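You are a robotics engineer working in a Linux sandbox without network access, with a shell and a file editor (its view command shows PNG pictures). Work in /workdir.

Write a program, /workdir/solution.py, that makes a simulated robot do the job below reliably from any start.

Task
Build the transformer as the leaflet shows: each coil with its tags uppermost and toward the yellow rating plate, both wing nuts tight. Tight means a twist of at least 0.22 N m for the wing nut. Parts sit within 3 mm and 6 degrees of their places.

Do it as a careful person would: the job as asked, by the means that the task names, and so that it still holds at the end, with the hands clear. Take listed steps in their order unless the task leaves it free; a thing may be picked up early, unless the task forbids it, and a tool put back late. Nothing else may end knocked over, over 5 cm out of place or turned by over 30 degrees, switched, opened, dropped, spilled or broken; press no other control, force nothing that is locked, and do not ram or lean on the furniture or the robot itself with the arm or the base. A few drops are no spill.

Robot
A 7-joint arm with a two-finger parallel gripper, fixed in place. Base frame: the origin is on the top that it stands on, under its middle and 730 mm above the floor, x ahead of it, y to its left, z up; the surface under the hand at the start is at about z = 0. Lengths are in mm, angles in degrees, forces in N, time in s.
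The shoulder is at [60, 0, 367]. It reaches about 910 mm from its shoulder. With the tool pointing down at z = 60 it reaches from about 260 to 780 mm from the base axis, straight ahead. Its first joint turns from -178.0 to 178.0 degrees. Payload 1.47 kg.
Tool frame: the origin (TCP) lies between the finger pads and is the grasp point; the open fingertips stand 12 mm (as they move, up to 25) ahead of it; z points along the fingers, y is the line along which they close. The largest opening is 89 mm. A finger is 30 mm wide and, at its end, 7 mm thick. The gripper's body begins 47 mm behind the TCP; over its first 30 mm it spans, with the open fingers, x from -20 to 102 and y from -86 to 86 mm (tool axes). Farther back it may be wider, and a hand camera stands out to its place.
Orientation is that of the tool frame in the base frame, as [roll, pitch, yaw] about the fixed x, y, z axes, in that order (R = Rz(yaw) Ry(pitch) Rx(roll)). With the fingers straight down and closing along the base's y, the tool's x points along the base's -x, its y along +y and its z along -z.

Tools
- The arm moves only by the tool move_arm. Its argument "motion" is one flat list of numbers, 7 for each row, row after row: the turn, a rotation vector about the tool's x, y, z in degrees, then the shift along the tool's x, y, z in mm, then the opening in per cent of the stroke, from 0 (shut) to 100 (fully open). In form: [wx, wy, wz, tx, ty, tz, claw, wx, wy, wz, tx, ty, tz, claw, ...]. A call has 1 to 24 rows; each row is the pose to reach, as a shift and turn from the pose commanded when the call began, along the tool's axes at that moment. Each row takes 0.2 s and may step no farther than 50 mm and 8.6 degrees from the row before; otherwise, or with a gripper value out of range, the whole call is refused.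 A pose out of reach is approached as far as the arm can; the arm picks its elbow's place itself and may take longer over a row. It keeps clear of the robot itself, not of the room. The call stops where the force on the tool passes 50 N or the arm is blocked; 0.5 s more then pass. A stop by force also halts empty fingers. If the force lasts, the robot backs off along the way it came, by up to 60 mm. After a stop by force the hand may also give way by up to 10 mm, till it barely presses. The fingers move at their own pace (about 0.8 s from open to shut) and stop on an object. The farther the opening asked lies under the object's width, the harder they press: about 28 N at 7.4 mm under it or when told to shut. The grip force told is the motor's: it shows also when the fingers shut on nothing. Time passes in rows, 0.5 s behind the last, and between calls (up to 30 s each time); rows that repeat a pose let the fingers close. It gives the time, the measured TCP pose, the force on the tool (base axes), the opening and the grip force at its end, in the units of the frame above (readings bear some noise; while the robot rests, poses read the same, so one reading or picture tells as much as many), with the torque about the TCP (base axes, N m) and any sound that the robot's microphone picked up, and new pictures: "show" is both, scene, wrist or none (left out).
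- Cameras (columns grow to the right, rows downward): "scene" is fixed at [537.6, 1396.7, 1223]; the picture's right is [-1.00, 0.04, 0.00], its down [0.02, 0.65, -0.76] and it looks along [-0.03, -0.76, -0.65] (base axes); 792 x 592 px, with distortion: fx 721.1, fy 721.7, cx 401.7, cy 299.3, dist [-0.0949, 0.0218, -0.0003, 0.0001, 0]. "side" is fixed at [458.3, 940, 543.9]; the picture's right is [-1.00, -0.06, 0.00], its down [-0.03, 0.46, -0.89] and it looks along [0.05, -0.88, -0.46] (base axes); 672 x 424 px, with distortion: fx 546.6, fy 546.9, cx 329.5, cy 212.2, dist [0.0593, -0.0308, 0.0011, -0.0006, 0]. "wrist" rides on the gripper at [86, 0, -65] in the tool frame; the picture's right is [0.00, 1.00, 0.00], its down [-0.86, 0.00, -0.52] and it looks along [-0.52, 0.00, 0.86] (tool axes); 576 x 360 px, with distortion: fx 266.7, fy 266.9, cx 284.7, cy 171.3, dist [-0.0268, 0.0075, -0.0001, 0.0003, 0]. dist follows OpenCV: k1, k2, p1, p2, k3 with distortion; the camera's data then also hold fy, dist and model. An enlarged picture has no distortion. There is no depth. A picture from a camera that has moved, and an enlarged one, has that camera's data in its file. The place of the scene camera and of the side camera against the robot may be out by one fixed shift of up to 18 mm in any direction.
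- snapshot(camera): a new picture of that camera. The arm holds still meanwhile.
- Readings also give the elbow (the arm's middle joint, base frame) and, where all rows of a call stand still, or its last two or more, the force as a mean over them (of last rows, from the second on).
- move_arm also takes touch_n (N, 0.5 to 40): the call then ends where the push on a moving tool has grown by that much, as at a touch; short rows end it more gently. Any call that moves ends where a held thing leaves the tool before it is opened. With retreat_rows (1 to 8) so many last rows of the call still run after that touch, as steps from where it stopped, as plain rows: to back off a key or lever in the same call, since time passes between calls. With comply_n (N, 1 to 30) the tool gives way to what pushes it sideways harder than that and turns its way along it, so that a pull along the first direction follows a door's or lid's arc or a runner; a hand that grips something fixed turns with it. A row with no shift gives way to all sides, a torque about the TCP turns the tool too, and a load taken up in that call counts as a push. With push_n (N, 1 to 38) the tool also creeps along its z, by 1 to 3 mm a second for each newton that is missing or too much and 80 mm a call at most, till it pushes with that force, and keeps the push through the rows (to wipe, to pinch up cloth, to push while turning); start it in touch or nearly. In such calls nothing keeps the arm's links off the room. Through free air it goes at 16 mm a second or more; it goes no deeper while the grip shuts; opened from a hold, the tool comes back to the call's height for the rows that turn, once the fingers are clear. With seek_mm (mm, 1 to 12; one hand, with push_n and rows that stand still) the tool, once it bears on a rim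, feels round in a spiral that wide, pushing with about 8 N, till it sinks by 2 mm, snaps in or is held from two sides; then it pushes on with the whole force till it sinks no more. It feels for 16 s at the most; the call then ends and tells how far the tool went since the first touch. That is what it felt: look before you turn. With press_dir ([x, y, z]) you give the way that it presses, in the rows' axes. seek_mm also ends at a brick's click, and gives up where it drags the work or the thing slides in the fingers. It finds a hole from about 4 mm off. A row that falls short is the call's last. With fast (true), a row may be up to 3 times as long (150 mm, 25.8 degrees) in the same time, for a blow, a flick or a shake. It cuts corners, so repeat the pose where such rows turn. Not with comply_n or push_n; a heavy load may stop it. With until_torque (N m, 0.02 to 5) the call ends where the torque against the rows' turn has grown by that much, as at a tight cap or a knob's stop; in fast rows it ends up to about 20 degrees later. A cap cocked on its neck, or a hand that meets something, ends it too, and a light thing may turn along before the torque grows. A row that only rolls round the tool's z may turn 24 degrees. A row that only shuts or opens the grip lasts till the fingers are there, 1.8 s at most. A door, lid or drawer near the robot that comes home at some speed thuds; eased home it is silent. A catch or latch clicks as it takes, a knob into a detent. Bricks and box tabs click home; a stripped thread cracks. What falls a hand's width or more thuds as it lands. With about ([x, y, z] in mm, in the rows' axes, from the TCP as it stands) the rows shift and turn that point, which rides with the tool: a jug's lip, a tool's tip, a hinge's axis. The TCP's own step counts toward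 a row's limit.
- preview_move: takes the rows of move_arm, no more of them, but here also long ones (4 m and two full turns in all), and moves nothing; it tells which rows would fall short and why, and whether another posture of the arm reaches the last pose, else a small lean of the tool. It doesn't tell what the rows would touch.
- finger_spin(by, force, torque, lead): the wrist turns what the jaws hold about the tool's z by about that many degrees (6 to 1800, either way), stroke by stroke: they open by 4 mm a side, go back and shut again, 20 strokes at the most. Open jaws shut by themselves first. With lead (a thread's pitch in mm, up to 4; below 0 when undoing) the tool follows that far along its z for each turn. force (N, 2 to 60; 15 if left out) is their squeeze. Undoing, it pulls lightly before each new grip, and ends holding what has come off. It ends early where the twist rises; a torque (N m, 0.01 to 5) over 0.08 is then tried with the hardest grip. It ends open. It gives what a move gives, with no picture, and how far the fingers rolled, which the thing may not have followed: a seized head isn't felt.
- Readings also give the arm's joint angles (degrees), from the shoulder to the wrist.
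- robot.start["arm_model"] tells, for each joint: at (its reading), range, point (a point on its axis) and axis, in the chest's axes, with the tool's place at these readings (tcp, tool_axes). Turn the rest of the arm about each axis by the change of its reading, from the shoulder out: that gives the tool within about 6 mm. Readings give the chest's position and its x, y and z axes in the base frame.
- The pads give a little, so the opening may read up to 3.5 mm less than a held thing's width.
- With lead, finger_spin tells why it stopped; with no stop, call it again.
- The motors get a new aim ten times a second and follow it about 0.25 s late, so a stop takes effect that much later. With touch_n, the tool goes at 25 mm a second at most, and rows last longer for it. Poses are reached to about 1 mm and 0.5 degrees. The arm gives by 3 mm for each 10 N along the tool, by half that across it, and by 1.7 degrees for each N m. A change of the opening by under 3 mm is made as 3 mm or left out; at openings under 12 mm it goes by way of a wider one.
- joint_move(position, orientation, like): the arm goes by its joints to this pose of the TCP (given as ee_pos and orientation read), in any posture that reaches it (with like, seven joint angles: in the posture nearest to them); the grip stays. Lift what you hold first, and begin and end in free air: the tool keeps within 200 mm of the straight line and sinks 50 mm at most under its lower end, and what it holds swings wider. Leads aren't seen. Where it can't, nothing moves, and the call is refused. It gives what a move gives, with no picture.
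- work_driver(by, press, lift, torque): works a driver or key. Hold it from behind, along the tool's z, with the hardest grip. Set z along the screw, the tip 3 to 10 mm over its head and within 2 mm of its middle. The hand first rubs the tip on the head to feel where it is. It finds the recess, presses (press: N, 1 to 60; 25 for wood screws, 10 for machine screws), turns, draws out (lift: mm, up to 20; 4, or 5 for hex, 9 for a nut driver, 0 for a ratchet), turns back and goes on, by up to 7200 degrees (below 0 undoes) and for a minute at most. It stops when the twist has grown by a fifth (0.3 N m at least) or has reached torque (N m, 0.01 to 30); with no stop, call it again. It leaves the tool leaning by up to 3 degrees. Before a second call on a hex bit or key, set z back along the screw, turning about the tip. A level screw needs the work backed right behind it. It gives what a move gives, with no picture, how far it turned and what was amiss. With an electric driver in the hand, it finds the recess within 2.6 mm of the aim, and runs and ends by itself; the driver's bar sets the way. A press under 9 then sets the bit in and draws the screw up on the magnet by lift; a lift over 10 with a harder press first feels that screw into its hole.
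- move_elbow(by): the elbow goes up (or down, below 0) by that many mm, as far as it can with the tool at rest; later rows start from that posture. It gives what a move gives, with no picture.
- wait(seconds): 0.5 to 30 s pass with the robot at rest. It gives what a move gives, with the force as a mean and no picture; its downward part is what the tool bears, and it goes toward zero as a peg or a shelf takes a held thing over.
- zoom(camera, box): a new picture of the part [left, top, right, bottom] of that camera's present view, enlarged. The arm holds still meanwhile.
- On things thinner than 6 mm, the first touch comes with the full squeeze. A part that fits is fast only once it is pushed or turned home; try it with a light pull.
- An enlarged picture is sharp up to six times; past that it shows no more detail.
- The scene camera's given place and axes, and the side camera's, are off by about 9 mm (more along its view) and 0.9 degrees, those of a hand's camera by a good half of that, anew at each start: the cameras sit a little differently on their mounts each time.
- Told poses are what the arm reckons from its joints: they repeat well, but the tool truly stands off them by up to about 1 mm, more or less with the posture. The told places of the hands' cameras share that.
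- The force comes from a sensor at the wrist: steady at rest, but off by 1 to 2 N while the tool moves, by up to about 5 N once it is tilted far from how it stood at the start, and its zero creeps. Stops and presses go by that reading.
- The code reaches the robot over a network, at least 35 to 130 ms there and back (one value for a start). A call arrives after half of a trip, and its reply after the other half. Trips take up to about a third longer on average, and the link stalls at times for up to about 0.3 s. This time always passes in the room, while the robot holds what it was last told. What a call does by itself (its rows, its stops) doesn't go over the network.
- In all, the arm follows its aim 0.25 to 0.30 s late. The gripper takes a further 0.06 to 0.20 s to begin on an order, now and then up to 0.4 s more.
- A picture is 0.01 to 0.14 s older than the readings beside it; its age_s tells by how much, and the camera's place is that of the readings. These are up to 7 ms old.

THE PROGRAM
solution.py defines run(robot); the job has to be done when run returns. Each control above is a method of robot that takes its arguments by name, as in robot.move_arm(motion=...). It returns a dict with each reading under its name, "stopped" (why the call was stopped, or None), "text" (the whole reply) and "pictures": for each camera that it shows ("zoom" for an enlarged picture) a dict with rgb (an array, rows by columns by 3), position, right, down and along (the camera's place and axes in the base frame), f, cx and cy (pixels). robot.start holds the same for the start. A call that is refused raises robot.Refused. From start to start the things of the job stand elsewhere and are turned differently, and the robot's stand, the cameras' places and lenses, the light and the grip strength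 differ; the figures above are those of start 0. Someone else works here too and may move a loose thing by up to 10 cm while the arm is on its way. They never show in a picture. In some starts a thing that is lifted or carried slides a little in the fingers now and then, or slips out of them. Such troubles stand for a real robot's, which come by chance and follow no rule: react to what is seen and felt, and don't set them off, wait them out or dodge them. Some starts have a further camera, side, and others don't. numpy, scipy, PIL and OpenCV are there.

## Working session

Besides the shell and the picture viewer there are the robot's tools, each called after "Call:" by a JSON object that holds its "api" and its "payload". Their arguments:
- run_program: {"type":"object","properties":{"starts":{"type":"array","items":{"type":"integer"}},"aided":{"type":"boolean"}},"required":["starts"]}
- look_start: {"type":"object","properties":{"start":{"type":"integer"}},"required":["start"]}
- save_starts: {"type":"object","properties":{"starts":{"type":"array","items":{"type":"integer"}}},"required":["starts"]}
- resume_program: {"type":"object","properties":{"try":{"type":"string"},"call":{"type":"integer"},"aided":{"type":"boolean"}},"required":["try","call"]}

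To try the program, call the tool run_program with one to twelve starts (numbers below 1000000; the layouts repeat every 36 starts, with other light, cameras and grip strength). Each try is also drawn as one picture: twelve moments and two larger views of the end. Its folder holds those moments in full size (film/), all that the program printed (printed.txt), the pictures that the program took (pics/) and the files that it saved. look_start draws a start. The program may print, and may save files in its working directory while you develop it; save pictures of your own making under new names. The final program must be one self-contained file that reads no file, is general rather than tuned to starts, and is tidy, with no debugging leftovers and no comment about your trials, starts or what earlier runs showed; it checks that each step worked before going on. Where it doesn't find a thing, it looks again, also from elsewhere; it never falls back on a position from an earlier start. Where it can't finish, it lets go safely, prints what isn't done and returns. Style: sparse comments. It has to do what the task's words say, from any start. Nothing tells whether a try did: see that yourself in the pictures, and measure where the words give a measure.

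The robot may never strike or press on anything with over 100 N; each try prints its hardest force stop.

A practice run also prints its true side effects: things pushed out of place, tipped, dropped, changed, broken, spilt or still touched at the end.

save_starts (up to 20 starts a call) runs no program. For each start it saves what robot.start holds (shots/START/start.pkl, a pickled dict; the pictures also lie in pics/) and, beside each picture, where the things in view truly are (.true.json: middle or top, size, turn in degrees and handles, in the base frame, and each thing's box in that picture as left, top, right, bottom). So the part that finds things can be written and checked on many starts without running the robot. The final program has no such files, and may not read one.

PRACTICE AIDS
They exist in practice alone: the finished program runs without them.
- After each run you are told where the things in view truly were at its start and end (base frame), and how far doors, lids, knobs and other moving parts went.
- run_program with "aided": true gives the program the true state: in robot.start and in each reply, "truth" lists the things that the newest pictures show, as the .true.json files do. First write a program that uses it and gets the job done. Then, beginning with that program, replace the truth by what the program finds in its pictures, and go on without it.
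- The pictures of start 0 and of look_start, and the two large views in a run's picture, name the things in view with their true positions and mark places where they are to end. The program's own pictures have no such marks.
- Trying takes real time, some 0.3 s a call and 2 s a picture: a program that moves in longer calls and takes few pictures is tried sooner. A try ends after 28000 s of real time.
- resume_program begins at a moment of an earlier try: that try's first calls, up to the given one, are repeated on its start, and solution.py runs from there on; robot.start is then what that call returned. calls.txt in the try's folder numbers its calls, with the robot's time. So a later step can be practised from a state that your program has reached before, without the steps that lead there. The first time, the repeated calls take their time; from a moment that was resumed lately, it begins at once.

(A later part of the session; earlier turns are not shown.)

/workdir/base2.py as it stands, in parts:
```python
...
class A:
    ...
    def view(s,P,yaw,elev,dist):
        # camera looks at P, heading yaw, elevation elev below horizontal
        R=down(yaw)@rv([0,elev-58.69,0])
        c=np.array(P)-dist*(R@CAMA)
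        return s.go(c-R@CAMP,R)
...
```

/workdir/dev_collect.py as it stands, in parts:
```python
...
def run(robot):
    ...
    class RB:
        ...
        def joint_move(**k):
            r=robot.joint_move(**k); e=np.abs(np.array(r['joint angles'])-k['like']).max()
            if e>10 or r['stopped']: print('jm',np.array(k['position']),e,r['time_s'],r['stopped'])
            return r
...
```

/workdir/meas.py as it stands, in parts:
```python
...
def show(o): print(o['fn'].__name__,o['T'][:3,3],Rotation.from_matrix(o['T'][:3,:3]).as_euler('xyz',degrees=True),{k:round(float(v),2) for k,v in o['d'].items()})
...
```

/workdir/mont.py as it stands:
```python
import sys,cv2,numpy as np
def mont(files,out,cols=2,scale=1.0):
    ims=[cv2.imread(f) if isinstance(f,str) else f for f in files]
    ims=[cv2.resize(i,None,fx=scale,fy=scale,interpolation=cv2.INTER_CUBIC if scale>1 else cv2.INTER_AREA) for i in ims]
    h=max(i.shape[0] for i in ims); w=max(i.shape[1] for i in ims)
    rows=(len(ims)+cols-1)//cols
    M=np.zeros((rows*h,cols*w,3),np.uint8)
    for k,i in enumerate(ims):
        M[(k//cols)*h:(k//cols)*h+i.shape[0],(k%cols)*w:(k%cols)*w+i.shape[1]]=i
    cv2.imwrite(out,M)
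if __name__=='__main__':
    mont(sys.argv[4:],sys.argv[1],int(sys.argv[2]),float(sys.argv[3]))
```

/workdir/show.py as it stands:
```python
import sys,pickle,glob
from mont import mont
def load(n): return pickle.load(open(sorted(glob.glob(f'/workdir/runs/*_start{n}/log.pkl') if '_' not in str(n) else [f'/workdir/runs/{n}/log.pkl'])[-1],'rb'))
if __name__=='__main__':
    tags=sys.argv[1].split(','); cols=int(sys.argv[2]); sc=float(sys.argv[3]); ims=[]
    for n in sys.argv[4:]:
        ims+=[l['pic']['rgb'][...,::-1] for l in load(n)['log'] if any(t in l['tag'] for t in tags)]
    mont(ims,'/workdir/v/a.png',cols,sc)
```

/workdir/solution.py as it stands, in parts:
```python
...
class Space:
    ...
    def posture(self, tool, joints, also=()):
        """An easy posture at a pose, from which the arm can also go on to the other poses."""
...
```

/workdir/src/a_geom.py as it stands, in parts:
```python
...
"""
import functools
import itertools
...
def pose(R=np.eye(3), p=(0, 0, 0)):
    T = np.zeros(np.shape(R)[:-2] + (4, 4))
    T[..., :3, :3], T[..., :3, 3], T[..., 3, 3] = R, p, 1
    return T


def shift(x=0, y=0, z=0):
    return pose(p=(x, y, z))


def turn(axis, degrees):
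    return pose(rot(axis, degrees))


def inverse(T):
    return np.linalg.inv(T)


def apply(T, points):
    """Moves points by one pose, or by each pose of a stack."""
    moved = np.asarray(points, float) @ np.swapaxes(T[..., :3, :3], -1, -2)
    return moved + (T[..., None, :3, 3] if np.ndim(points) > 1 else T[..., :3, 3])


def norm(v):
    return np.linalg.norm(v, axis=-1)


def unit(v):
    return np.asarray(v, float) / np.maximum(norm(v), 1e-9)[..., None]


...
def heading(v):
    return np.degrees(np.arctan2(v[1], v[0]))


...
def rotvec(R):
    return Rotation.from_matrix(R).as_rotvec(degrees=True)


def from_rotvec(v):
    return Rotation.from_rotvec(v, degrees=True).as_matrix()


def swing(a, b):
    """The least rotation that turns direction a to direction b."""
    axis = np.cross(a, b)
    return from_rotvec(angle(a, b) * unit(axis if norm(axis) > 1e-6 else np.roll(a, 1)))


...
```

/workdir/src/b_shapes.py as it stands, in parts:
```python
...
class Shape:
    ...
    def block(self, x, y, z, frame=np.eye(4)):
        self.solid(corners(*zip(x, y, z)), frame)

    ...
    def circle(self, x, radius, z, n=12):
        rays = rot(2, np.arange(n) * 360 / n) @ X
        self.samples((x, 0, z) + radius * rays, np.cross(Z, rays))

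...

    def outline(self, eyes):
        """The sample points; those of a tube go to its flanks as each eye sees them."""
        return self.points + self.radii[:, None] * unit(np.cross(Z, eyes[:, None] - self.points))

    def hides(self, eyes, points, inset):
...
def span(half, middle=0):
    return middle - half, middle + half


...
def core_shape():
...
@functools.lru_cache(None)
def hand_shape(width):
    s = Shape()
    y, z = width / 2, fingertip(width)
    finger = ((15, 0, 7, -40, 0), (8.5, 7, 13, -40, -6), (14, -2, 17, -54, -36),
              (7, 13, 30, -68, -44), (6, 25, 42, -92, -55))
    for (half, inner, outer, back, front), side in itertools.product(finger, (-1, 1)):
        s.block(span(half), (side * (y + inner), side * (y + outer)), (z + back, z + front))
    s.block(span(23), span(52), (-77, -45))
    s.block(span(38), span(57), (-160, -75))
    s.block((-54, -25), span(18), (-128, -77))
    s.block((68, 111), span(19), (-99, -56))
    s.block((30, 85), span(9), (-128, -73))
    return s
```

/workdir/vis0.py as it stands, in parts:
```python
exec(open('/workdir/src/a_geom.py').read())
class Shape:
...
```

View /workdir/v/b.png

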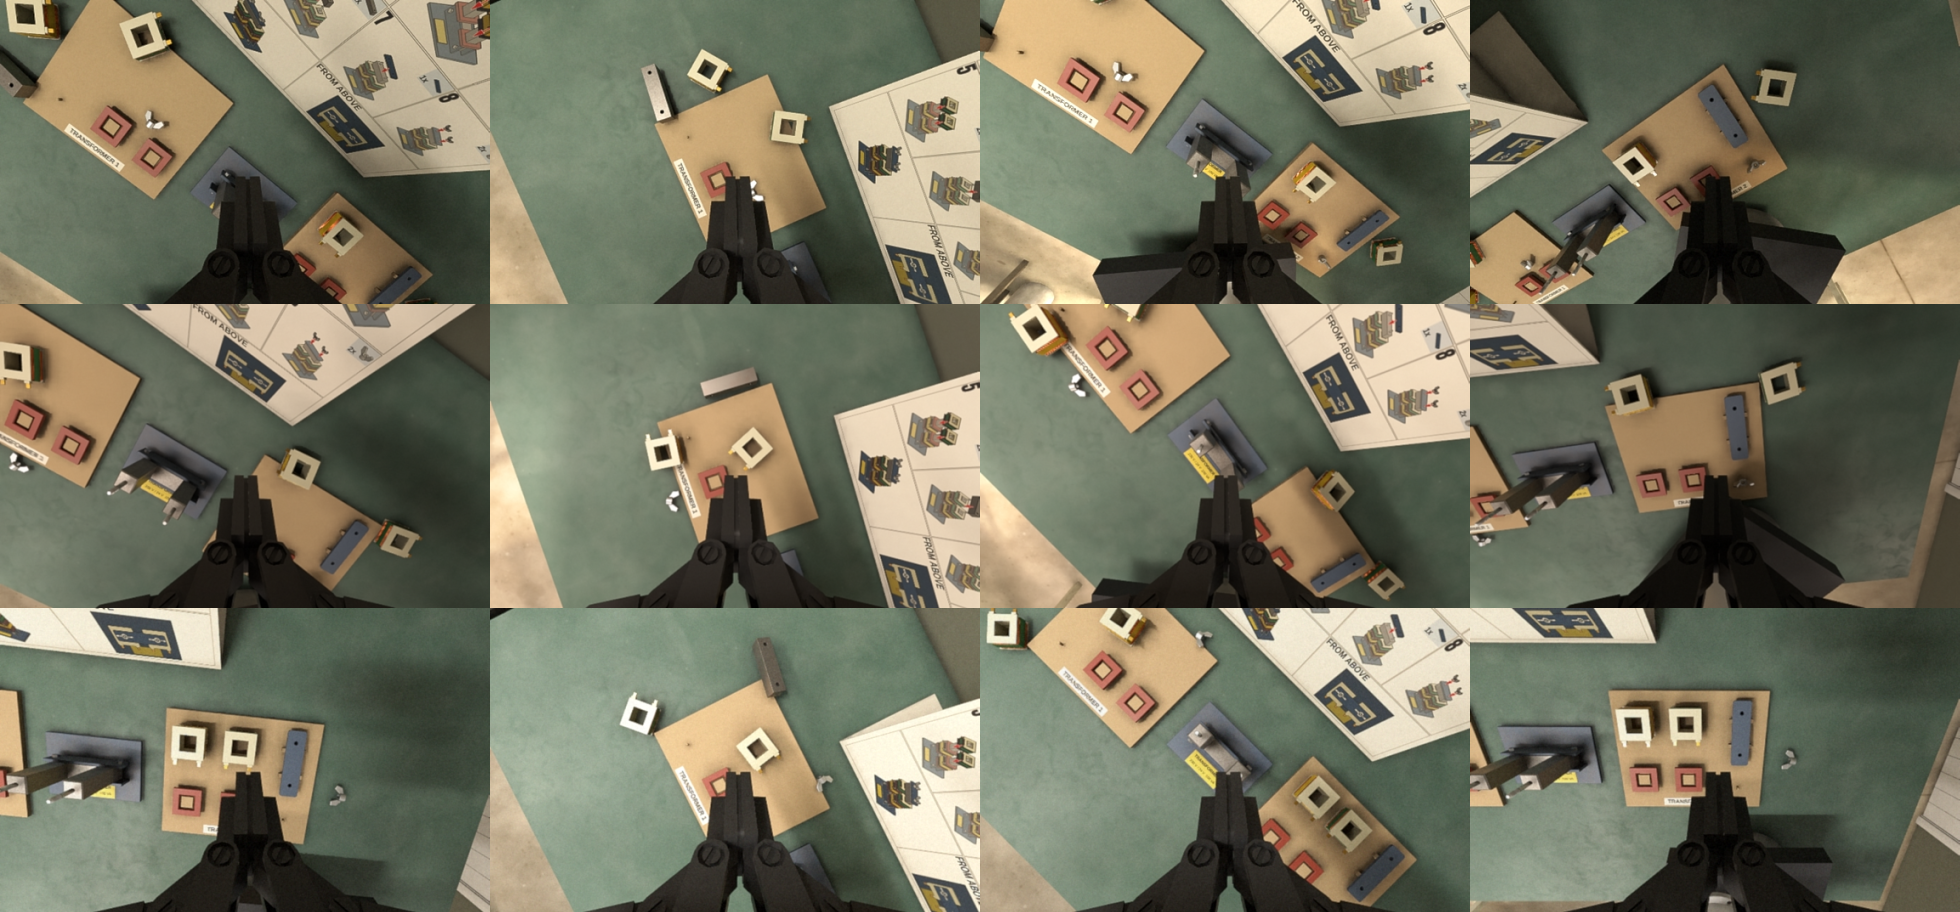

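View /workdir/v/a.png

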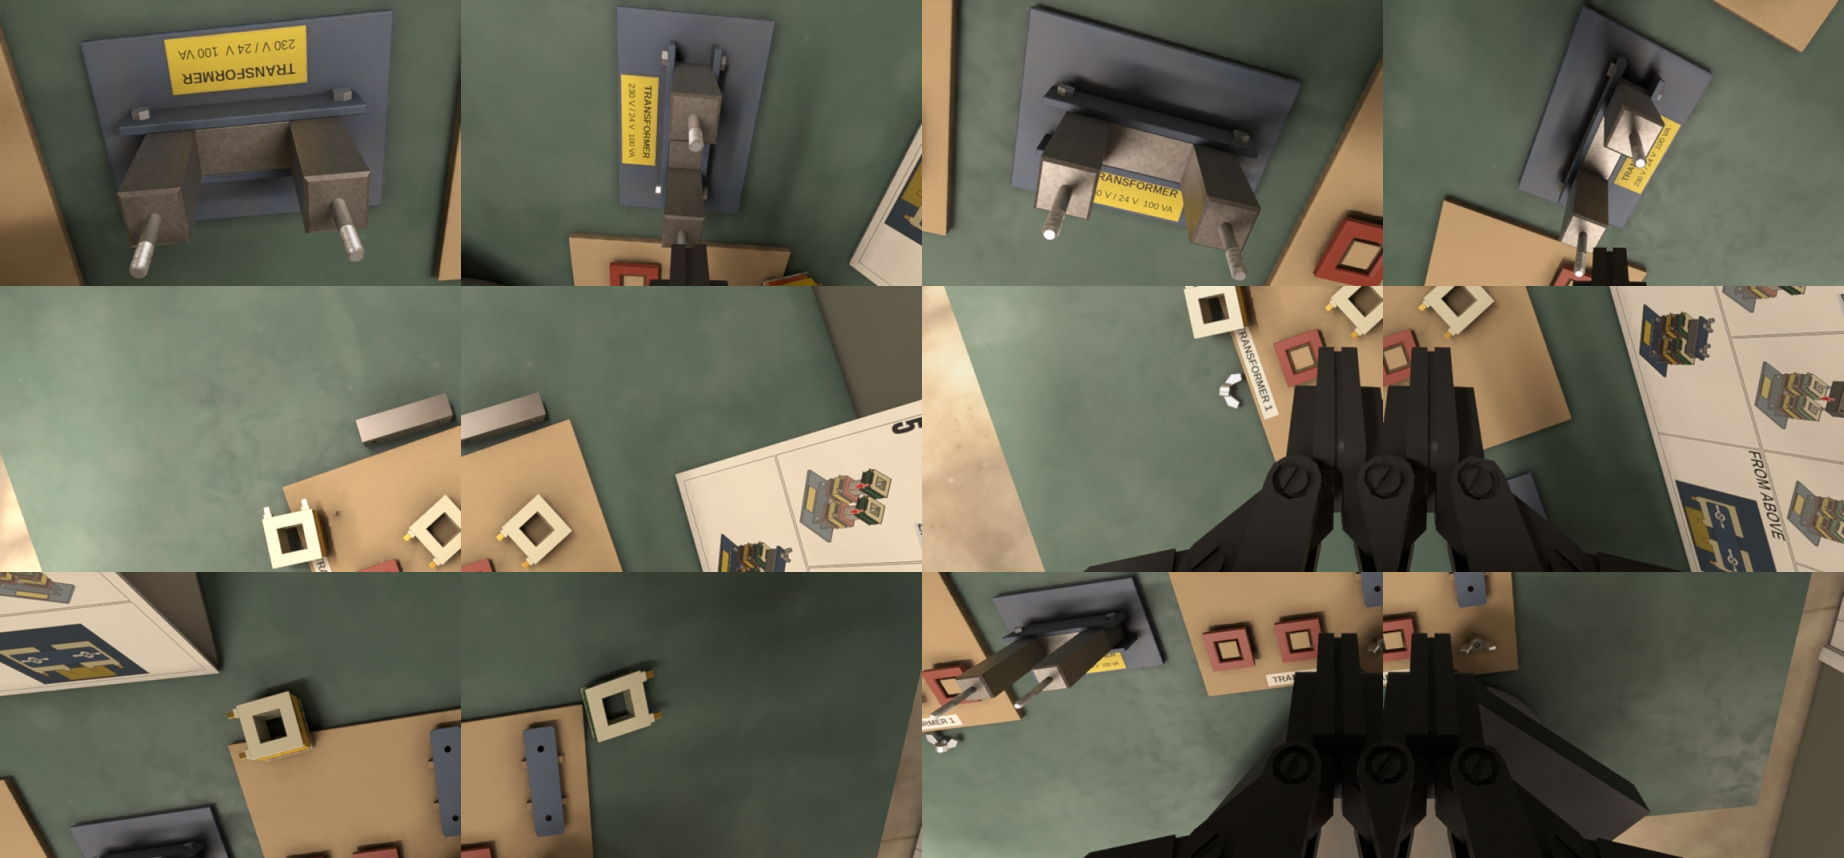

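```bash
cd /workdir
cat > src/c_vision.py <<'E'
# ---------------------------------------------------------------- vision

DIRECTIONS = 12


def saturate(strength):
    return np.maximum(strength, 0) / (np.abs(strength) + 0.02)


class Picture:
    """An undistorted picture of the wrist camera."""

    def __init__(self, data, arm):
        self.rgb, self.focal = data['rgb'], data['f']
        self.centre = np.array([data['cx'], data['cy']])
        left, _, right = np.linalg.svd(np.c_[data['right'], data['down'], data['along']])
        self.told = pose(left @ right, data['position'])
        self.arm, self.joints = arm, arm.joints
        self.covers = [(hand_shape(round(arm.width)), arm.tool)]
        self.levels = {}

    @property
    def camera(self):
        return self.told @ self.arm.mount

    def project(self, points):
        seen = apply(inverse(self.camera), points)
        return self.centre + self.focal * seen[..., :2] / np.maximum(seen[..., 2:], 1)

    def rays(self, pixels):
        flat = (pixels - self.centre) / self.focal
        return np.concatenate([flat, np.ones_like(flat[..., :1])], -1) @ self.camera[:3, :3].T

    def locate(self, pixels, height):
        """Where the pixels' rays meet level planes."""
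        eye, rays = self.camera[:3, 3], self.rays(pixels)
        return eye + rays * ((height - eye[2]) / np.minimum(rays[..., 2], -0.05))[..., None]

    def grain(self, point):
        """The size of a pixel at a point."""
        return max(apply(inverse(self.camera), point)[2], 1) / self.focal

    def inside(self, pixels):
        return ((pixels > 3) & (pixels < np.array(self.rgb.shape[1::-1]) - 4)).all(-1)

    def gradients(self, shrink):
        """Gradients of the log colours in a picture shrunk by about this much, and by how much."""
        shrink = 2 ** (max(round(3 * np.log2(shrink)), 0) / 3)
        if shrink not in self.levels:
            small = cv2.resize(self.rgb.astype(np.float32), None, fx=1 / shrink, fy=1 / shrink,
                               interpolation=cv2.INTER_AREA)
            small = np.log(cv2.GaussianBlur(small, (0, 0), 0.8) + 20)
            self.levels[shrink] = cv2.Sobel(small, -1, 1, 0) / 8, cv2.Sobel(small, -1, 0, 1) / 8
        return *self.levels[shrink], shrink

    def uncovered(self, points, others=()):
        shown = self.inside(self.project(points))
        for shape, T in (*self.covers, *others):
            back = inverse(T)
            shown &= ~shape.hides(apply(back, self.camera[None, :3, 3]), apply(back, points), -1)
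        return shown

    def outline(self, shape, poses):
        """A shape's edge points at each pose, their pixels and normals, and which face the eye."""
        eyes = apply(inverse(poses), self.camera[:3, 3])
        local = shape.outline(eyes)
        points = apply(poses, local)
        pixels = self.project(points)
        along = unit(self.project(apply(poses, local + 0.1 * shape.tangents)) - pixels)
        slant = np.abs((unit(local - eyes[:, None]) * shape.tangents).sum(-1))
        shown = (slant < 0.97) & ~shape.hides(eyes, local, 0.2)
        return points, pixels, along[..., ::-1] * (-1, 1), shown

    def measure(self, shape, T, reach, others=()):
        """Finds the nearest edge for each model point.

        Gives the points, the normals of the planes through the eye and those edges, and
        the edges' strengths from 0 to 1.
        """
        points, pixels, normals, shown = (v[0] for v in self.outline(shape, T[None]))
        shown &= self.uncovered(points[None], others)[0]
        points, pixels, normals = points[shown], pixels[shown], normals[shown]
        if not len(points):
            return points, points, np.zeros(0)
        grain = self.grain(points.mean(0))
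        gx, gy, shrink = self.gradients(max(reach / 7, 0.2) / grain)
        limit = max(reach / grain / shrink, 2)
        steps = np.arange(-int(limit) - 1, int(limit) + 2)
        probes = (pixels[:, None] + 0.5) / shrink - 0.5 + steps[:, None] * normals[:, None]
        gx, gy = (cv2.remap(g, probes.astype(np.float32), None, cv2.INTER_LINEAR) for g in (gx, gy))
        nx, ny = normals.T[:, :, None, None]
        response = norm(gx * nx + gy * ny) - norm(gx * ny - gy * nx)
        before, here, after = response[:, :-2], response[:, 1:-1], response[:, 2:]
        peaks = (here > before) & (here >= after)
        offsets = steps[1:-1] + peaks * (before - after) / np.minimum(before - 2 * here + after, -1e-9) / 2
        strengths = peaks * saturate(here) * np.exp(-2 * (offsets / limit) ** 2)
        best = np.arange(len(points)), strengths.argmax(1)
        pixels = pixels + shrink * offsets[best][:, None] * normals
        planes = np.cross(self.rays(pixels), self.rays(pixels + normals[:, ::-1] * (-1, 1)))
        return points, unit(planes), strengths[best]

    def support(self, shape, T, others=()):
        """How well the picture bears out a pose, from 0 to 1."""
        strengths = self.measure(shape, T, 1.0, others)[2]
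        return strengths.sum() / (len(strengths) + 10)

    def sweep(self, shape, poses, reach, grain, others=()):
        """Slides the outline of each pose over the picture; gives the best poses and scores."""
        middles = apply(poses, shape.middle)
        native = self.grain(middles.mean(0))
        gx, gy, shrink = self.gradients(grain / native)
        m = int(reach / native / shrink) + 1
        maps = []
        for a in np.arange(DIRECTIONS) * np.pi / DIRECTIONS:
            c, s = np.float32(np.cos(a)), np.float32(np.sin(a))
            response = saturate(norm(gx * c + gy * s) - 1.5 * norm(gx * s - gy * c) - 0.003)
            maps.append(cv2.GaussianBlur(cv2.dilate(response, np.ones((3, 3))), (0, 0), 0.8) + response / 2)
        maps = np.pad((60 * np.array(maps)).astype(np.uint8), ((0, 0), (m, m), (m, m)))
        windows = sliding_window_view(maps, (2 * m + 1, 2 * m + 1), axis=(1, 2))
        sparse = shape.thinned(240)
        points, pixels, normals, shown = self.outline(sparse, poses)
        shown &= self.inside(pixels) if others is None else self.uncovered(points, others)
        bins = np.round(heading(np.moveaxis(normals, -1, 0)) * DIRECTIONS / 180).astype(int) % DIRECTIONS
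        cells = np.round((pixels + 0.5) / shrink - 0.5).astype(int)
        scores, slides = np.zeros(len(poses)), np.zeros((len(poses), 2))
        for i, use in enumerate(shown):
            sums = windows[bins[i, use], cells[i, use, 1], cells[i, use, 0]].sum(0, np.uint16)
            scores[i] = sums.max() / 90 / (use.sum() + 12)
            slides[i] = np.unravel_index(sums.argmax(), sums.shape)[::-1]
        moved = poses.copy()
        moved[:, :3, 3] += self.locate(self.project(middles) + (slides - m) * shrink, middles[:, 2]) - middles
        order = np.argsort(-scores)
        return moved[order], scores[order]


def nudged(T, about, change):
    """A pose turned about a point by change[:3] (radians), then shifted by change[3:6]."""
    return shift(*(about + change[3:6])) @ pose(from_rotvec(np.degrees(change[:3]))) @ shift(*-about) @ T


def weights(picture, point, strengths, misses, reach):
    grain = picture.grain(point)
    return strengths / (0.4 + grain) ** 2 / (1 + (misses / (0.3 * reach + grain / 2)) ** 2)


def fit(shape, T, pictures, slack, others=(), reaches=(4, 3, 2, 1.5, 1, 1), axes=np.eye(3)):
    """Refines a pose. The slack tells how far it may turn and shift along the axes.

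    The last picture sets the place; the others may be off a little with the arm's posture.
    """
    first, count = T, len(pictures)
    drift = [min(0.03 + 0.03 * norm((p.joints - pictures[-1].joints)[:6]), 1) for p in pictures]
    stiffness = np.diag(np.r_[np.radians(slack[:3]), slack[3:], np.repeat(drift, 3)] ** -2.0)
    for part in (np.s_[:3, :3], np.s_[3:6, 3:6]):
        stiffness[part] = axes @ stiffness[part] @ axes.T
    offsets = np.zeros((count, 3))
    for reach in reaches:
        middle = apply(T, shape.middle)
        strayed = np.r_[np.radians(rotvec(T[:3, :3] @ first[:3, :3].T)),
                        middle - apply(first, shape.middle), offsets.ravel()]
        normal, pull = stiffness.copy(), -stiffness @ strayed
        for k, picture in enumerate(pictures):
            points, planes, strengths = picture.measure(shape, shift(*offsets[k]) @ T, reach, others)
            misses = ((points - picture.camera[:3, 3]) * planes).sum(1)
            J = np.c_[np.cross(points - middle, planes), planes, np.kron(np.eye(count)[k], planes)]
            weighted = J.T * weights(picture, middle, strengths, misses, reach)
            normal += weighted @ J
            pull -= weighted @ misses
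        change = np.linalg.solve(normal, pull)
        T, offsets = nudged(T, middle, change), offsets + change[6:].reshape(-1, 3)
    return T


E
python3 - <<'E'
p='/workdir/src/b_shapes.py'; s=open(p).read()
s=s.replace('''    def outline(self, eyes):''','''    def thinned(self, count):
        sparse = copy.copy(self)
        keep = np.unique(np.linspace(0, len(self.points) - 1, count).astype(int))
        sparse.points, sparse.tangents, sparse.radii = self.points[keep], self.tangents[keep], self.radii[keep]
        return sparse

    def outline(self, eyes):''')
open(p,'w').write(s)
p='/workdir/src/a_geom.py'; s=open(p).read()
s=s.replace("import functools","import copy\nimport functools")
open(p,'w').write(s)
E
cat > lib.py <<'E'
import glob,pickle,sys,types,time
m=types.ModuleType('sol'); sys.modules['sol']=m
for f in sorted(glob.glob('/workdir/src/*.py')): exec(compile(open(f).read(),f,'exec'),m.__dict__)
globals().update({k:v for k,v in m.__dict__.items() if k[0]!='_'}); SOL=m
from mont import mont
from show import load
np.set_printoptions(precision=2,suppress=True,linewidth=180)
class DArm:
    def __init__(s): s.mount=np.eye(4)
def pics(log,arm=None):
    arm=arm or DArm(); out=[]
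    for l in log:
        arm.tool,arm.width,arm.joints=l['tool'],l['width'],l['joints']; p=Picture(l['pic'],arm); p.tag=l['tag']; p.tool=l['tool']; out.append(p)
    return out,arm
def overlay(pic,items,k=1,text='',others=()):
    im=cv2.resize(pic.rgb[...,::-1],None,fx=k,fy=k,interpolation=cv2.INTER_CUBIC)
    for shape,T in items:
        P,U,N,S=(v[0] for v in pic.outline(shape,T[None])); S&=pic.uncovered(P[None],others)[0]
        for u in U[S]: cv2.circle(im,tuple(int(x) for x in np.round(((u+0.5)*k-0.5)*8)),8,(255,0,255),-1,cv2.LINE_AA,3)
    cv2.putText(im,text,(4,16),0,0.55,(0,0,0),3); cv2.putText(im,text,(4,16),0,0.55,(255,255,255),1)
    return im
E
cat > /tmp/t3.py <<'E'
import sys; sys.path.insert(0,'/workdir')
from lib import *
core=core_shape(); ims=[]
for n in (30,31,12):
    D=load(n); P,arm=pics(D['log']); co=[t for t in D['truth'] if 'core' in t['name']][0]; C=shift(*co['centre'][:2])@turn(2,co['yaw'])
    for p in P:
        if p.tag[:4] in('spin','core'):
            t=time.time(); T,s=p.sweep(core,C@turn(2,np.arange(0,360,6.)),20,1.5); t1=time.time()
            F=fit(core,T[0],[p],(2,2,5,10,10,6),reaches=(6,4,3,2,1.5,1,1)); E=inverse(C)@F
            print(n,p.tag,s[:3],rotvec(E[:3,:3]),E[:3,3],round(p.support(core,F),2),round(t1-t,2),round(time.time()-t1,2)); ims.append(overlay(p,[(core,F)]))
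mont(ims[:10],'/workdir/v/a.png',5,0.7)
E
python3 /tmp/t3.py
```

```text
30 corezoom [0. 0. 0.] [0. 0. 0.] [-30.64   3.71   0.  ] 0.0 0.18 0.05
30 spin0 [0. 0. 0.] [0. 0. 0.] [ 11.05 -26.06   0.  ] 0.0 0.1 0.05
30 spin1 [0. 0. 0.] [0. 0. 0.] [-24.81 -15.99   0.  ] 0.0 0.1 0.05
30 spin2 [0. 0. 0.] [0. 0. 0.] [-19.55  21.2    0.  ] 0.0 0.09 0.05
30 spin3 [0. 0. 0.] [0. 0. 0.] [17.95 23.58  0.  ] 0.0 0.1 0.05
31 corezoom [0. 0. 0.] [0. 0. 0.] [-26.76   8.6    0.  ] 0.0 0.15 0.05
31 spin0 [0. 0. 0.] [0. 0. 0.] [ 17.49 -23.51   0.  ] 0.0 0.1 0.05
31 spin1 [0. 0. 0.] [0. 0. 0.] [-19.72 -21.03   0.  ] 0.0 0.1 0.05
31 spin2 [0. 0. 0.] [0. 0. 0.] [-23.72  15.62   0.  ] 0.0 0.09 0.05
31 spin3 [0. 0. 0.] [0. 0. 0.] [11.16 25.86  0.  ] 0.0 0.11 0.05
12 corezoom [0. 0. 0.] [0. 0. 0.] [-19.63  19.77   0.  ] 0.0 0.12 0.05
12 spin0 [0. 0. 0.] [0. 0. 0.] [ 13.74 -25.04   0.  ] 0.0 0.09 0.05
12 spin1 [0. 0. 0.] [0. 0. 0.] [-22.5 -18.    0. ] 0.0 0.09 0.05
12 spin2 [0. 0. 0.] [0. 0. 0.] [-21.76  19.3    0.  ] 0.0 0.09 0.05
12 spin3 [0. 0. 0.] [0. 0. 0.] [14.69 24.02  0.  ] 0.0 0.1 0.06
```

```bash
cd /workdir && python3 - <<'E'
p='/workdir/src/b_shapes.py'; s=open(p).read()
s=s.replace("def hand_shape(width):","def finger_shape(width):")
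s=s.replace('''    s.block(span(23), span(52), (-77, -45))''','''    return s


@functools.lru_cache(None)
def hand_shape(width):
    s = copy.deepcopy(finger_shape(width))
    s.block(span(23), span(52), (-77, -45))''')
open(p,'w').write(s)
p='/workdir/src/c_vision.py'; s=open(p).read()
s=s.replace("hand_shape(","finger_shape(")
open(p,'w').write(s)
E
python3 /tmp/t3.py
```

```text
30 corezoom [0.63 0.62 0.56] [   1.38   -1.7  -179.77] [ 1.29  0.69 -3.69] 0.61 0.15 0.06
30 spin0 [0.67 0.62 0.58] [-0.21 -0.31  0.02] [-1.17  1.57 -1.07] 0.66 0.08 0.08
30 spin1 [0.67 0.67 0.58] [  -0.14   -0.24 -179.89] [ 0.8   2.78 -1.5 ] 0.61 0.09 0.07
30 spin2 [0.7  0.69 0.63] [-0.06  0.26  0.05] [ 2.17  0.7  -1.02] 0.7 0.09 0.1
30 spin3 [0.72 0.67 0.62] [ 0.26 -0.04 -0.14] [ 0.67 -0.62 -1.42] 0.63 0.09 0.08
31 corezoom [0.7  0.7  0.65] [ 0.15 -0.4  -0.05] [ 1.42  5.04 -4.76] 0.56 0.14 0.06
31 spin0 [0.66 0.62 0.59] [-0.12  0.32 -0.54] [-2.14  3.25 -7.74] 0.69 0.07 0.07
31 spin1 [0.64 0.62 0.57] [-0.    0.08 -0.55] [ 2.19  3.03 -8.02] 0.67 0.1 0.08
31 spin2 [0.67 0.66 0.65] [ 0.25 -0.5  -0.57] [ 3.65  0.1  -5.65] 0.54 0.09 0.08
31 spin3 [0.72 0.7  0.63] [ 0.34 -0.8  -0.62] [ 1.59 -0.37 -2.35] 0.52 0.11 0.08
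12 corezoom [0.74 0.73 0.62] [-0.4   0.07  0.08] [ 2.55  6.06 -1.7 ] 0.62 0.12 0.08
12 spin0 [0.64 0.58 0.57] [-0.17 -0.12  0.16] [-3.09 -5.49 -4.52] 0.64 0.1 0.09
12 spin1 [0.62 0.61 0.54] [-0.35 -0.16  0.1 ] [-5.18  2.89 -4.18] 0.65 0.1 0.08
12 spin2 [0.65 0.64 0.6 ] [-0.24 -0.04  0.08] [ 2.84  6.33 -3.99] 0.66 0.09 0.09
12 spin3 [0.7  0.65 0.64] [-0.3  -0.97  0.1 ] [ 9.88 -0.88 -3.25] 0.57 0.1 0.08
```

```bash
cd /workdir && cat >> src/c_vision.py <<'E'
def calibrate(arm, shape, pictures, poses):
    """Finds how the camera sits on the hand from views of a thing that stands level on the bench.

    The poses are the thing's as each picture alone has it; gives its true pose.
    """
    T = shift(*np.mean(poses, 0)[:2, 3]) @ turn(2, heading(poses[-1][:3, 0]))
    stiffness = np.r_[np.radians((0.1, 0.1, 9)), 99, 99, 0.2, np.radians((0.6, 0.6, 0.5)), 6, 6, 6] ** -2.0
    for reach in (2, 3, 2, 2, 1.5, 1.5, 1, 1, 1):
        strayed = np.r_[np.radians(rotvec(swing(Z, T[:3, 2]))), 0, 0, T[2, 3],
                        np.radians(rotvec(arm.mount[:3, :3])), arm.mount[:3, 3]]
        normal, pull = np.diag(stiffness), -stiffness * strayed
        for picture, seen in zip(pictures, poses):
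            points, planes, strengths = picture.measure(shape, seen, reach)
            R, eye = picture.camera[:3, :3], picture.camera[:3, 3]
            trust = weights(picture, T[:3, 3], strengths, ((points - eye) * planes).sum(1), reach)
            points = apply(T @ inverse(seen), points)
            J = np.c_[np.cross(points - T[:3, 3], planes), planes,
                      -np.cross(points - eye, planes) @ R, -planes @ R]
            normal += (J.T * trust) @ J
            pull -= (J.T * trust) @ ((points - eye) * planes).sum(1)
        change = np.linalg.solve(normal, pull)
        T = nudged(T, T[:3, 3], change[:6])
        arm.mount = arm.mount @ nudged(np.eye(4), np.zeros(3), change[6:])
        poses = [T] * len(pictures)
    return T


E
python3 - <<'E'
p='/workdir/src/c_vision.py'; s=open(p).read()
s=s.replace('''    def outline(self, shape, poses):''','''    def tint(self, points):
        """Logs of red over green and of blue over green at the points that are in view."""
        pixels = self.project(points[self.uncovered(points[None])[0]]).round().astype(int)
        colours = np.log(self.rgb[pixels[:, 1], pixels[:, 0]] + 5.0)
        return (colours[:, ::2] - colours[:, 1:2]).T

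    def outline(self, shape, poses):''')
open(p,'w').write(s)
E
cat > /tmp/t3.py <<'E'
import sys; sys.path.insert(0,'/workdir')
from lib import *
core=core_shape(); ims=[]; M={}
for n in (30,31,12):
    D=load(n); P,arm=pics(D['log']); co=[t for t in D['truth'] if 'core' in t['name']][0]; C=shift(*co['centre'][:2])@turn(2,co['yaw'])
    for use in (('spin',),('spin','core')):
      for mode in ('told','tool'):
        P,arm=pics(D['log'])
        S=[p for p in P if p.tag[:4] in use]; Fs=[]
        if mode=='tool':
            K=inverse(S[-1].tool)@S[-1].told
            for p in S: p.told=p.tool@K
        for p in S:
            T,s=p.sweep(core,np.concatenate([shift(z=z)@C@turn(2,np.arange(-3,4,3.)) for z in (-9,-3,3,9)]),20,1.0)
            Fs.append(fit(core,T[0],[p],(1,1,5,10,10,6),reaches=(4,3,3,2,1.5,1,1)))
        F=calibrate(arm,core,S,Fs); E=inverse(C)@F
        print(n,use,mode,rotvec(E[:3,:3]),E[:3,3],'mount',rotvec(arm.mount[:3,:3]),arm.mount[:3,3],np.array([p.support(core,F) for p in S]))
        if mode=='told' and len(use)==1:
          M[n]=arm.mount
          for p in P:
            if p.tag[:4] in('spin','core') or p.tag=='wide0':
                G=fit(core,F,[p],(.15,.15,5,10,10,.7),reaches=(2,1.5,1,1)); E=inverse(F)@G; print('    ',p.tag,rotvec(E[:3,:3]),E[:3,3],apply(E,(0,0,120))-(0,0,120))
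pickle.dump(M,open('/workdir/mounts.pkl','wb'))
E
python3 /tmp/t3.py
```

```text
30 ('spin',) told [-0.06 -0.03 -0.02] [ 0.44  0.85 -0.  ] mount [-0.02  0.27  0.18] [-3.12  0.38 -1.07] [0.65 0.66 0.69 0.62]
     corezoom [-0.01 -0.   -0.07] [-0.57 -0.44 -0.33] [-0.58 -0.41 -0.33]
     spin0 [-0.01  0.01  0.02] [-0.12  0.05  0.06] [-0.1   0.07  0.06]
     spin1 [-0.08  0.    0.1 ] [-0.04 -0.27 -0.15] [-0.03 -0.11 -0.15]
     spin2 [-0.01 -0.03  0.05] [ 0.09 -0.03  0.11] [ 0.03 -0.    0.11]
     spin3 [-0.02 -0.02 -0.12] [ 0.08  0.12 -0.17] [ 0.03  0.16 -0.17]
     wide0 [-0.01 -0.08 -0.01] [ 0.08 -0.47 -0.31] [-0.08 -0.44 -0.31]
30 ('spin',) tool [-0.14 -0.07 -0.06] [ 0.12 -0.02 -0.  ] mount [0.02 0.41 0.22] [-2.86  1.09 -0.87] [0.66 0.67 0.69 0.63]
30 ('spin', 'core') told [-0.06 -0.03  0.19] [0.44 0.85 0.  ] mount [-0.04  0.39 -0.  ] [-3.46  0.34 -1.11] [0.65 0.65 0.66 0.7  0.62]
30 ('spin', 'core') tool [-0.14 -0.07  0.02] [ 0.13 -0.03 -0.04] mount [0.05 0.45 0.15] [-2.98  1.18 -0.76] [0.64 0.66 0.67 0.69 0.63]
31 ('spin',) told [-0.12  0.06 -0.6 ] [ 0.13  0.72 -0.01] mount [-0.01 -0.19 -0.08] [-1.36  1.99 -7.77] [0.69 0.65 0.6  0.63]
     corezoom [0.03 0.13 0.06] [-1.77 -0.02 -0.04] [-1.5  -0.09 -0.04]
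     spin0 [0.   0.05 0.04] [-0.12  0.04 -0.07] [-0.03  0.03 -0.07]
     spin1 [-0.06 -0.01  0.02] [-0.04 -0.22 -0.27] [-0.06 -0.09 -0.27]
     spin2 [ 0.02 -0.03  0.01] [ 0.23 -0.02  0.13] [ 0.16 -0.05  0.13]
     spin3 [-0.07  0.01 -0.07] [-0.02  0.16  0.09] [-0.01  0.3   0.09]
     wide0 [-0.1   0.01 -0.  ] [-1.05 -1.01 -0.18] [-1.02 -0.8  -0.18]
31 ('spin',) tool [-0.13  0.02 -0.65] [ 0.17  0.13 -0.01] mount [ 0.04 -0.15 -0.05] [-0.78  2.3  -7.63] [0.68 0.64 0.63 0.64]
31 ('spin', 'core') told [-0.12  0.06 -0.04] [ 0.12  0.72 -0.02] mount [-0.02  0.12 -0.56] [-2.3   1.98 -7.74] [0.63 0.69 0.65 0.6  0.62]
31 ('spin', 'core') tool [-0.12  0.02  0.03] [ 0.16  0.13 -0.01] mount [ 0.03  0.21 -0.63] [-1.88  2.28 -7.63] [0.63 0.68 0.65 0.63 0.64]
12 ('spin',) told [-0.16 -0.06  0.07] [ 0.88 -0.08 -0.  ] mount [0.03 0.04 0.04] [-2.83  7.7  -0.46] [0.64 0.65 0.66 0.67]
     corezoom [ 0.04  0.03 -0.07] [ 0.06 -0.75 -0.05] [ 0.11 -0.84 -0.05]
     spin0 [-0.02  0.    0.07] [ 0.03 -0.01 -0.16] [ 0.03  0.03 -0.16]
     spin1 [-0.09 -0.04  0.02] [-0.06 -0.    0.09] [-0.14  0.19  0.09]
     spin2 [-0.02 -0.02 -0.  ] [ 0.03 -0.    0.28] [-0.01  0.03  0.28]
     spin3 [-0.07 -0.01 -0.06] [-0.05 -0.06 -0.16] [-0.07  0.1  -0.16]
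     wide0 [-0.04 -0.01 -0.15] [ 0.42 -0.29 -0.32] [ 0.41 -0.2  -0.32]
12 ('spin',) tool [-0.15 -0.03  0.05] [ 0.18 -0.35 -0.  ] mount [-0.03 -0.02  0.05] [-2.44  7.8  -0.11] [0.62 0.65 0.66 0.65]
12 ('spin', 'core') told [-0.16 -0.06 -0.08] [ 0.86 -0.09 -0.04] mount [0.09 0.01 0.19] [-2.79  7.85 -0.22] [0.61 0.63 0.65 0.66 0.66]
12 ('spin', 'core') tool [-0.15 -0.03  0.08] [ 0.17 -0.37 -0.03] mount [0.03 0.05 0.03] [-2.69  7.99  0.14] [0.61 0.62 0.66 0.66 0.65]
```

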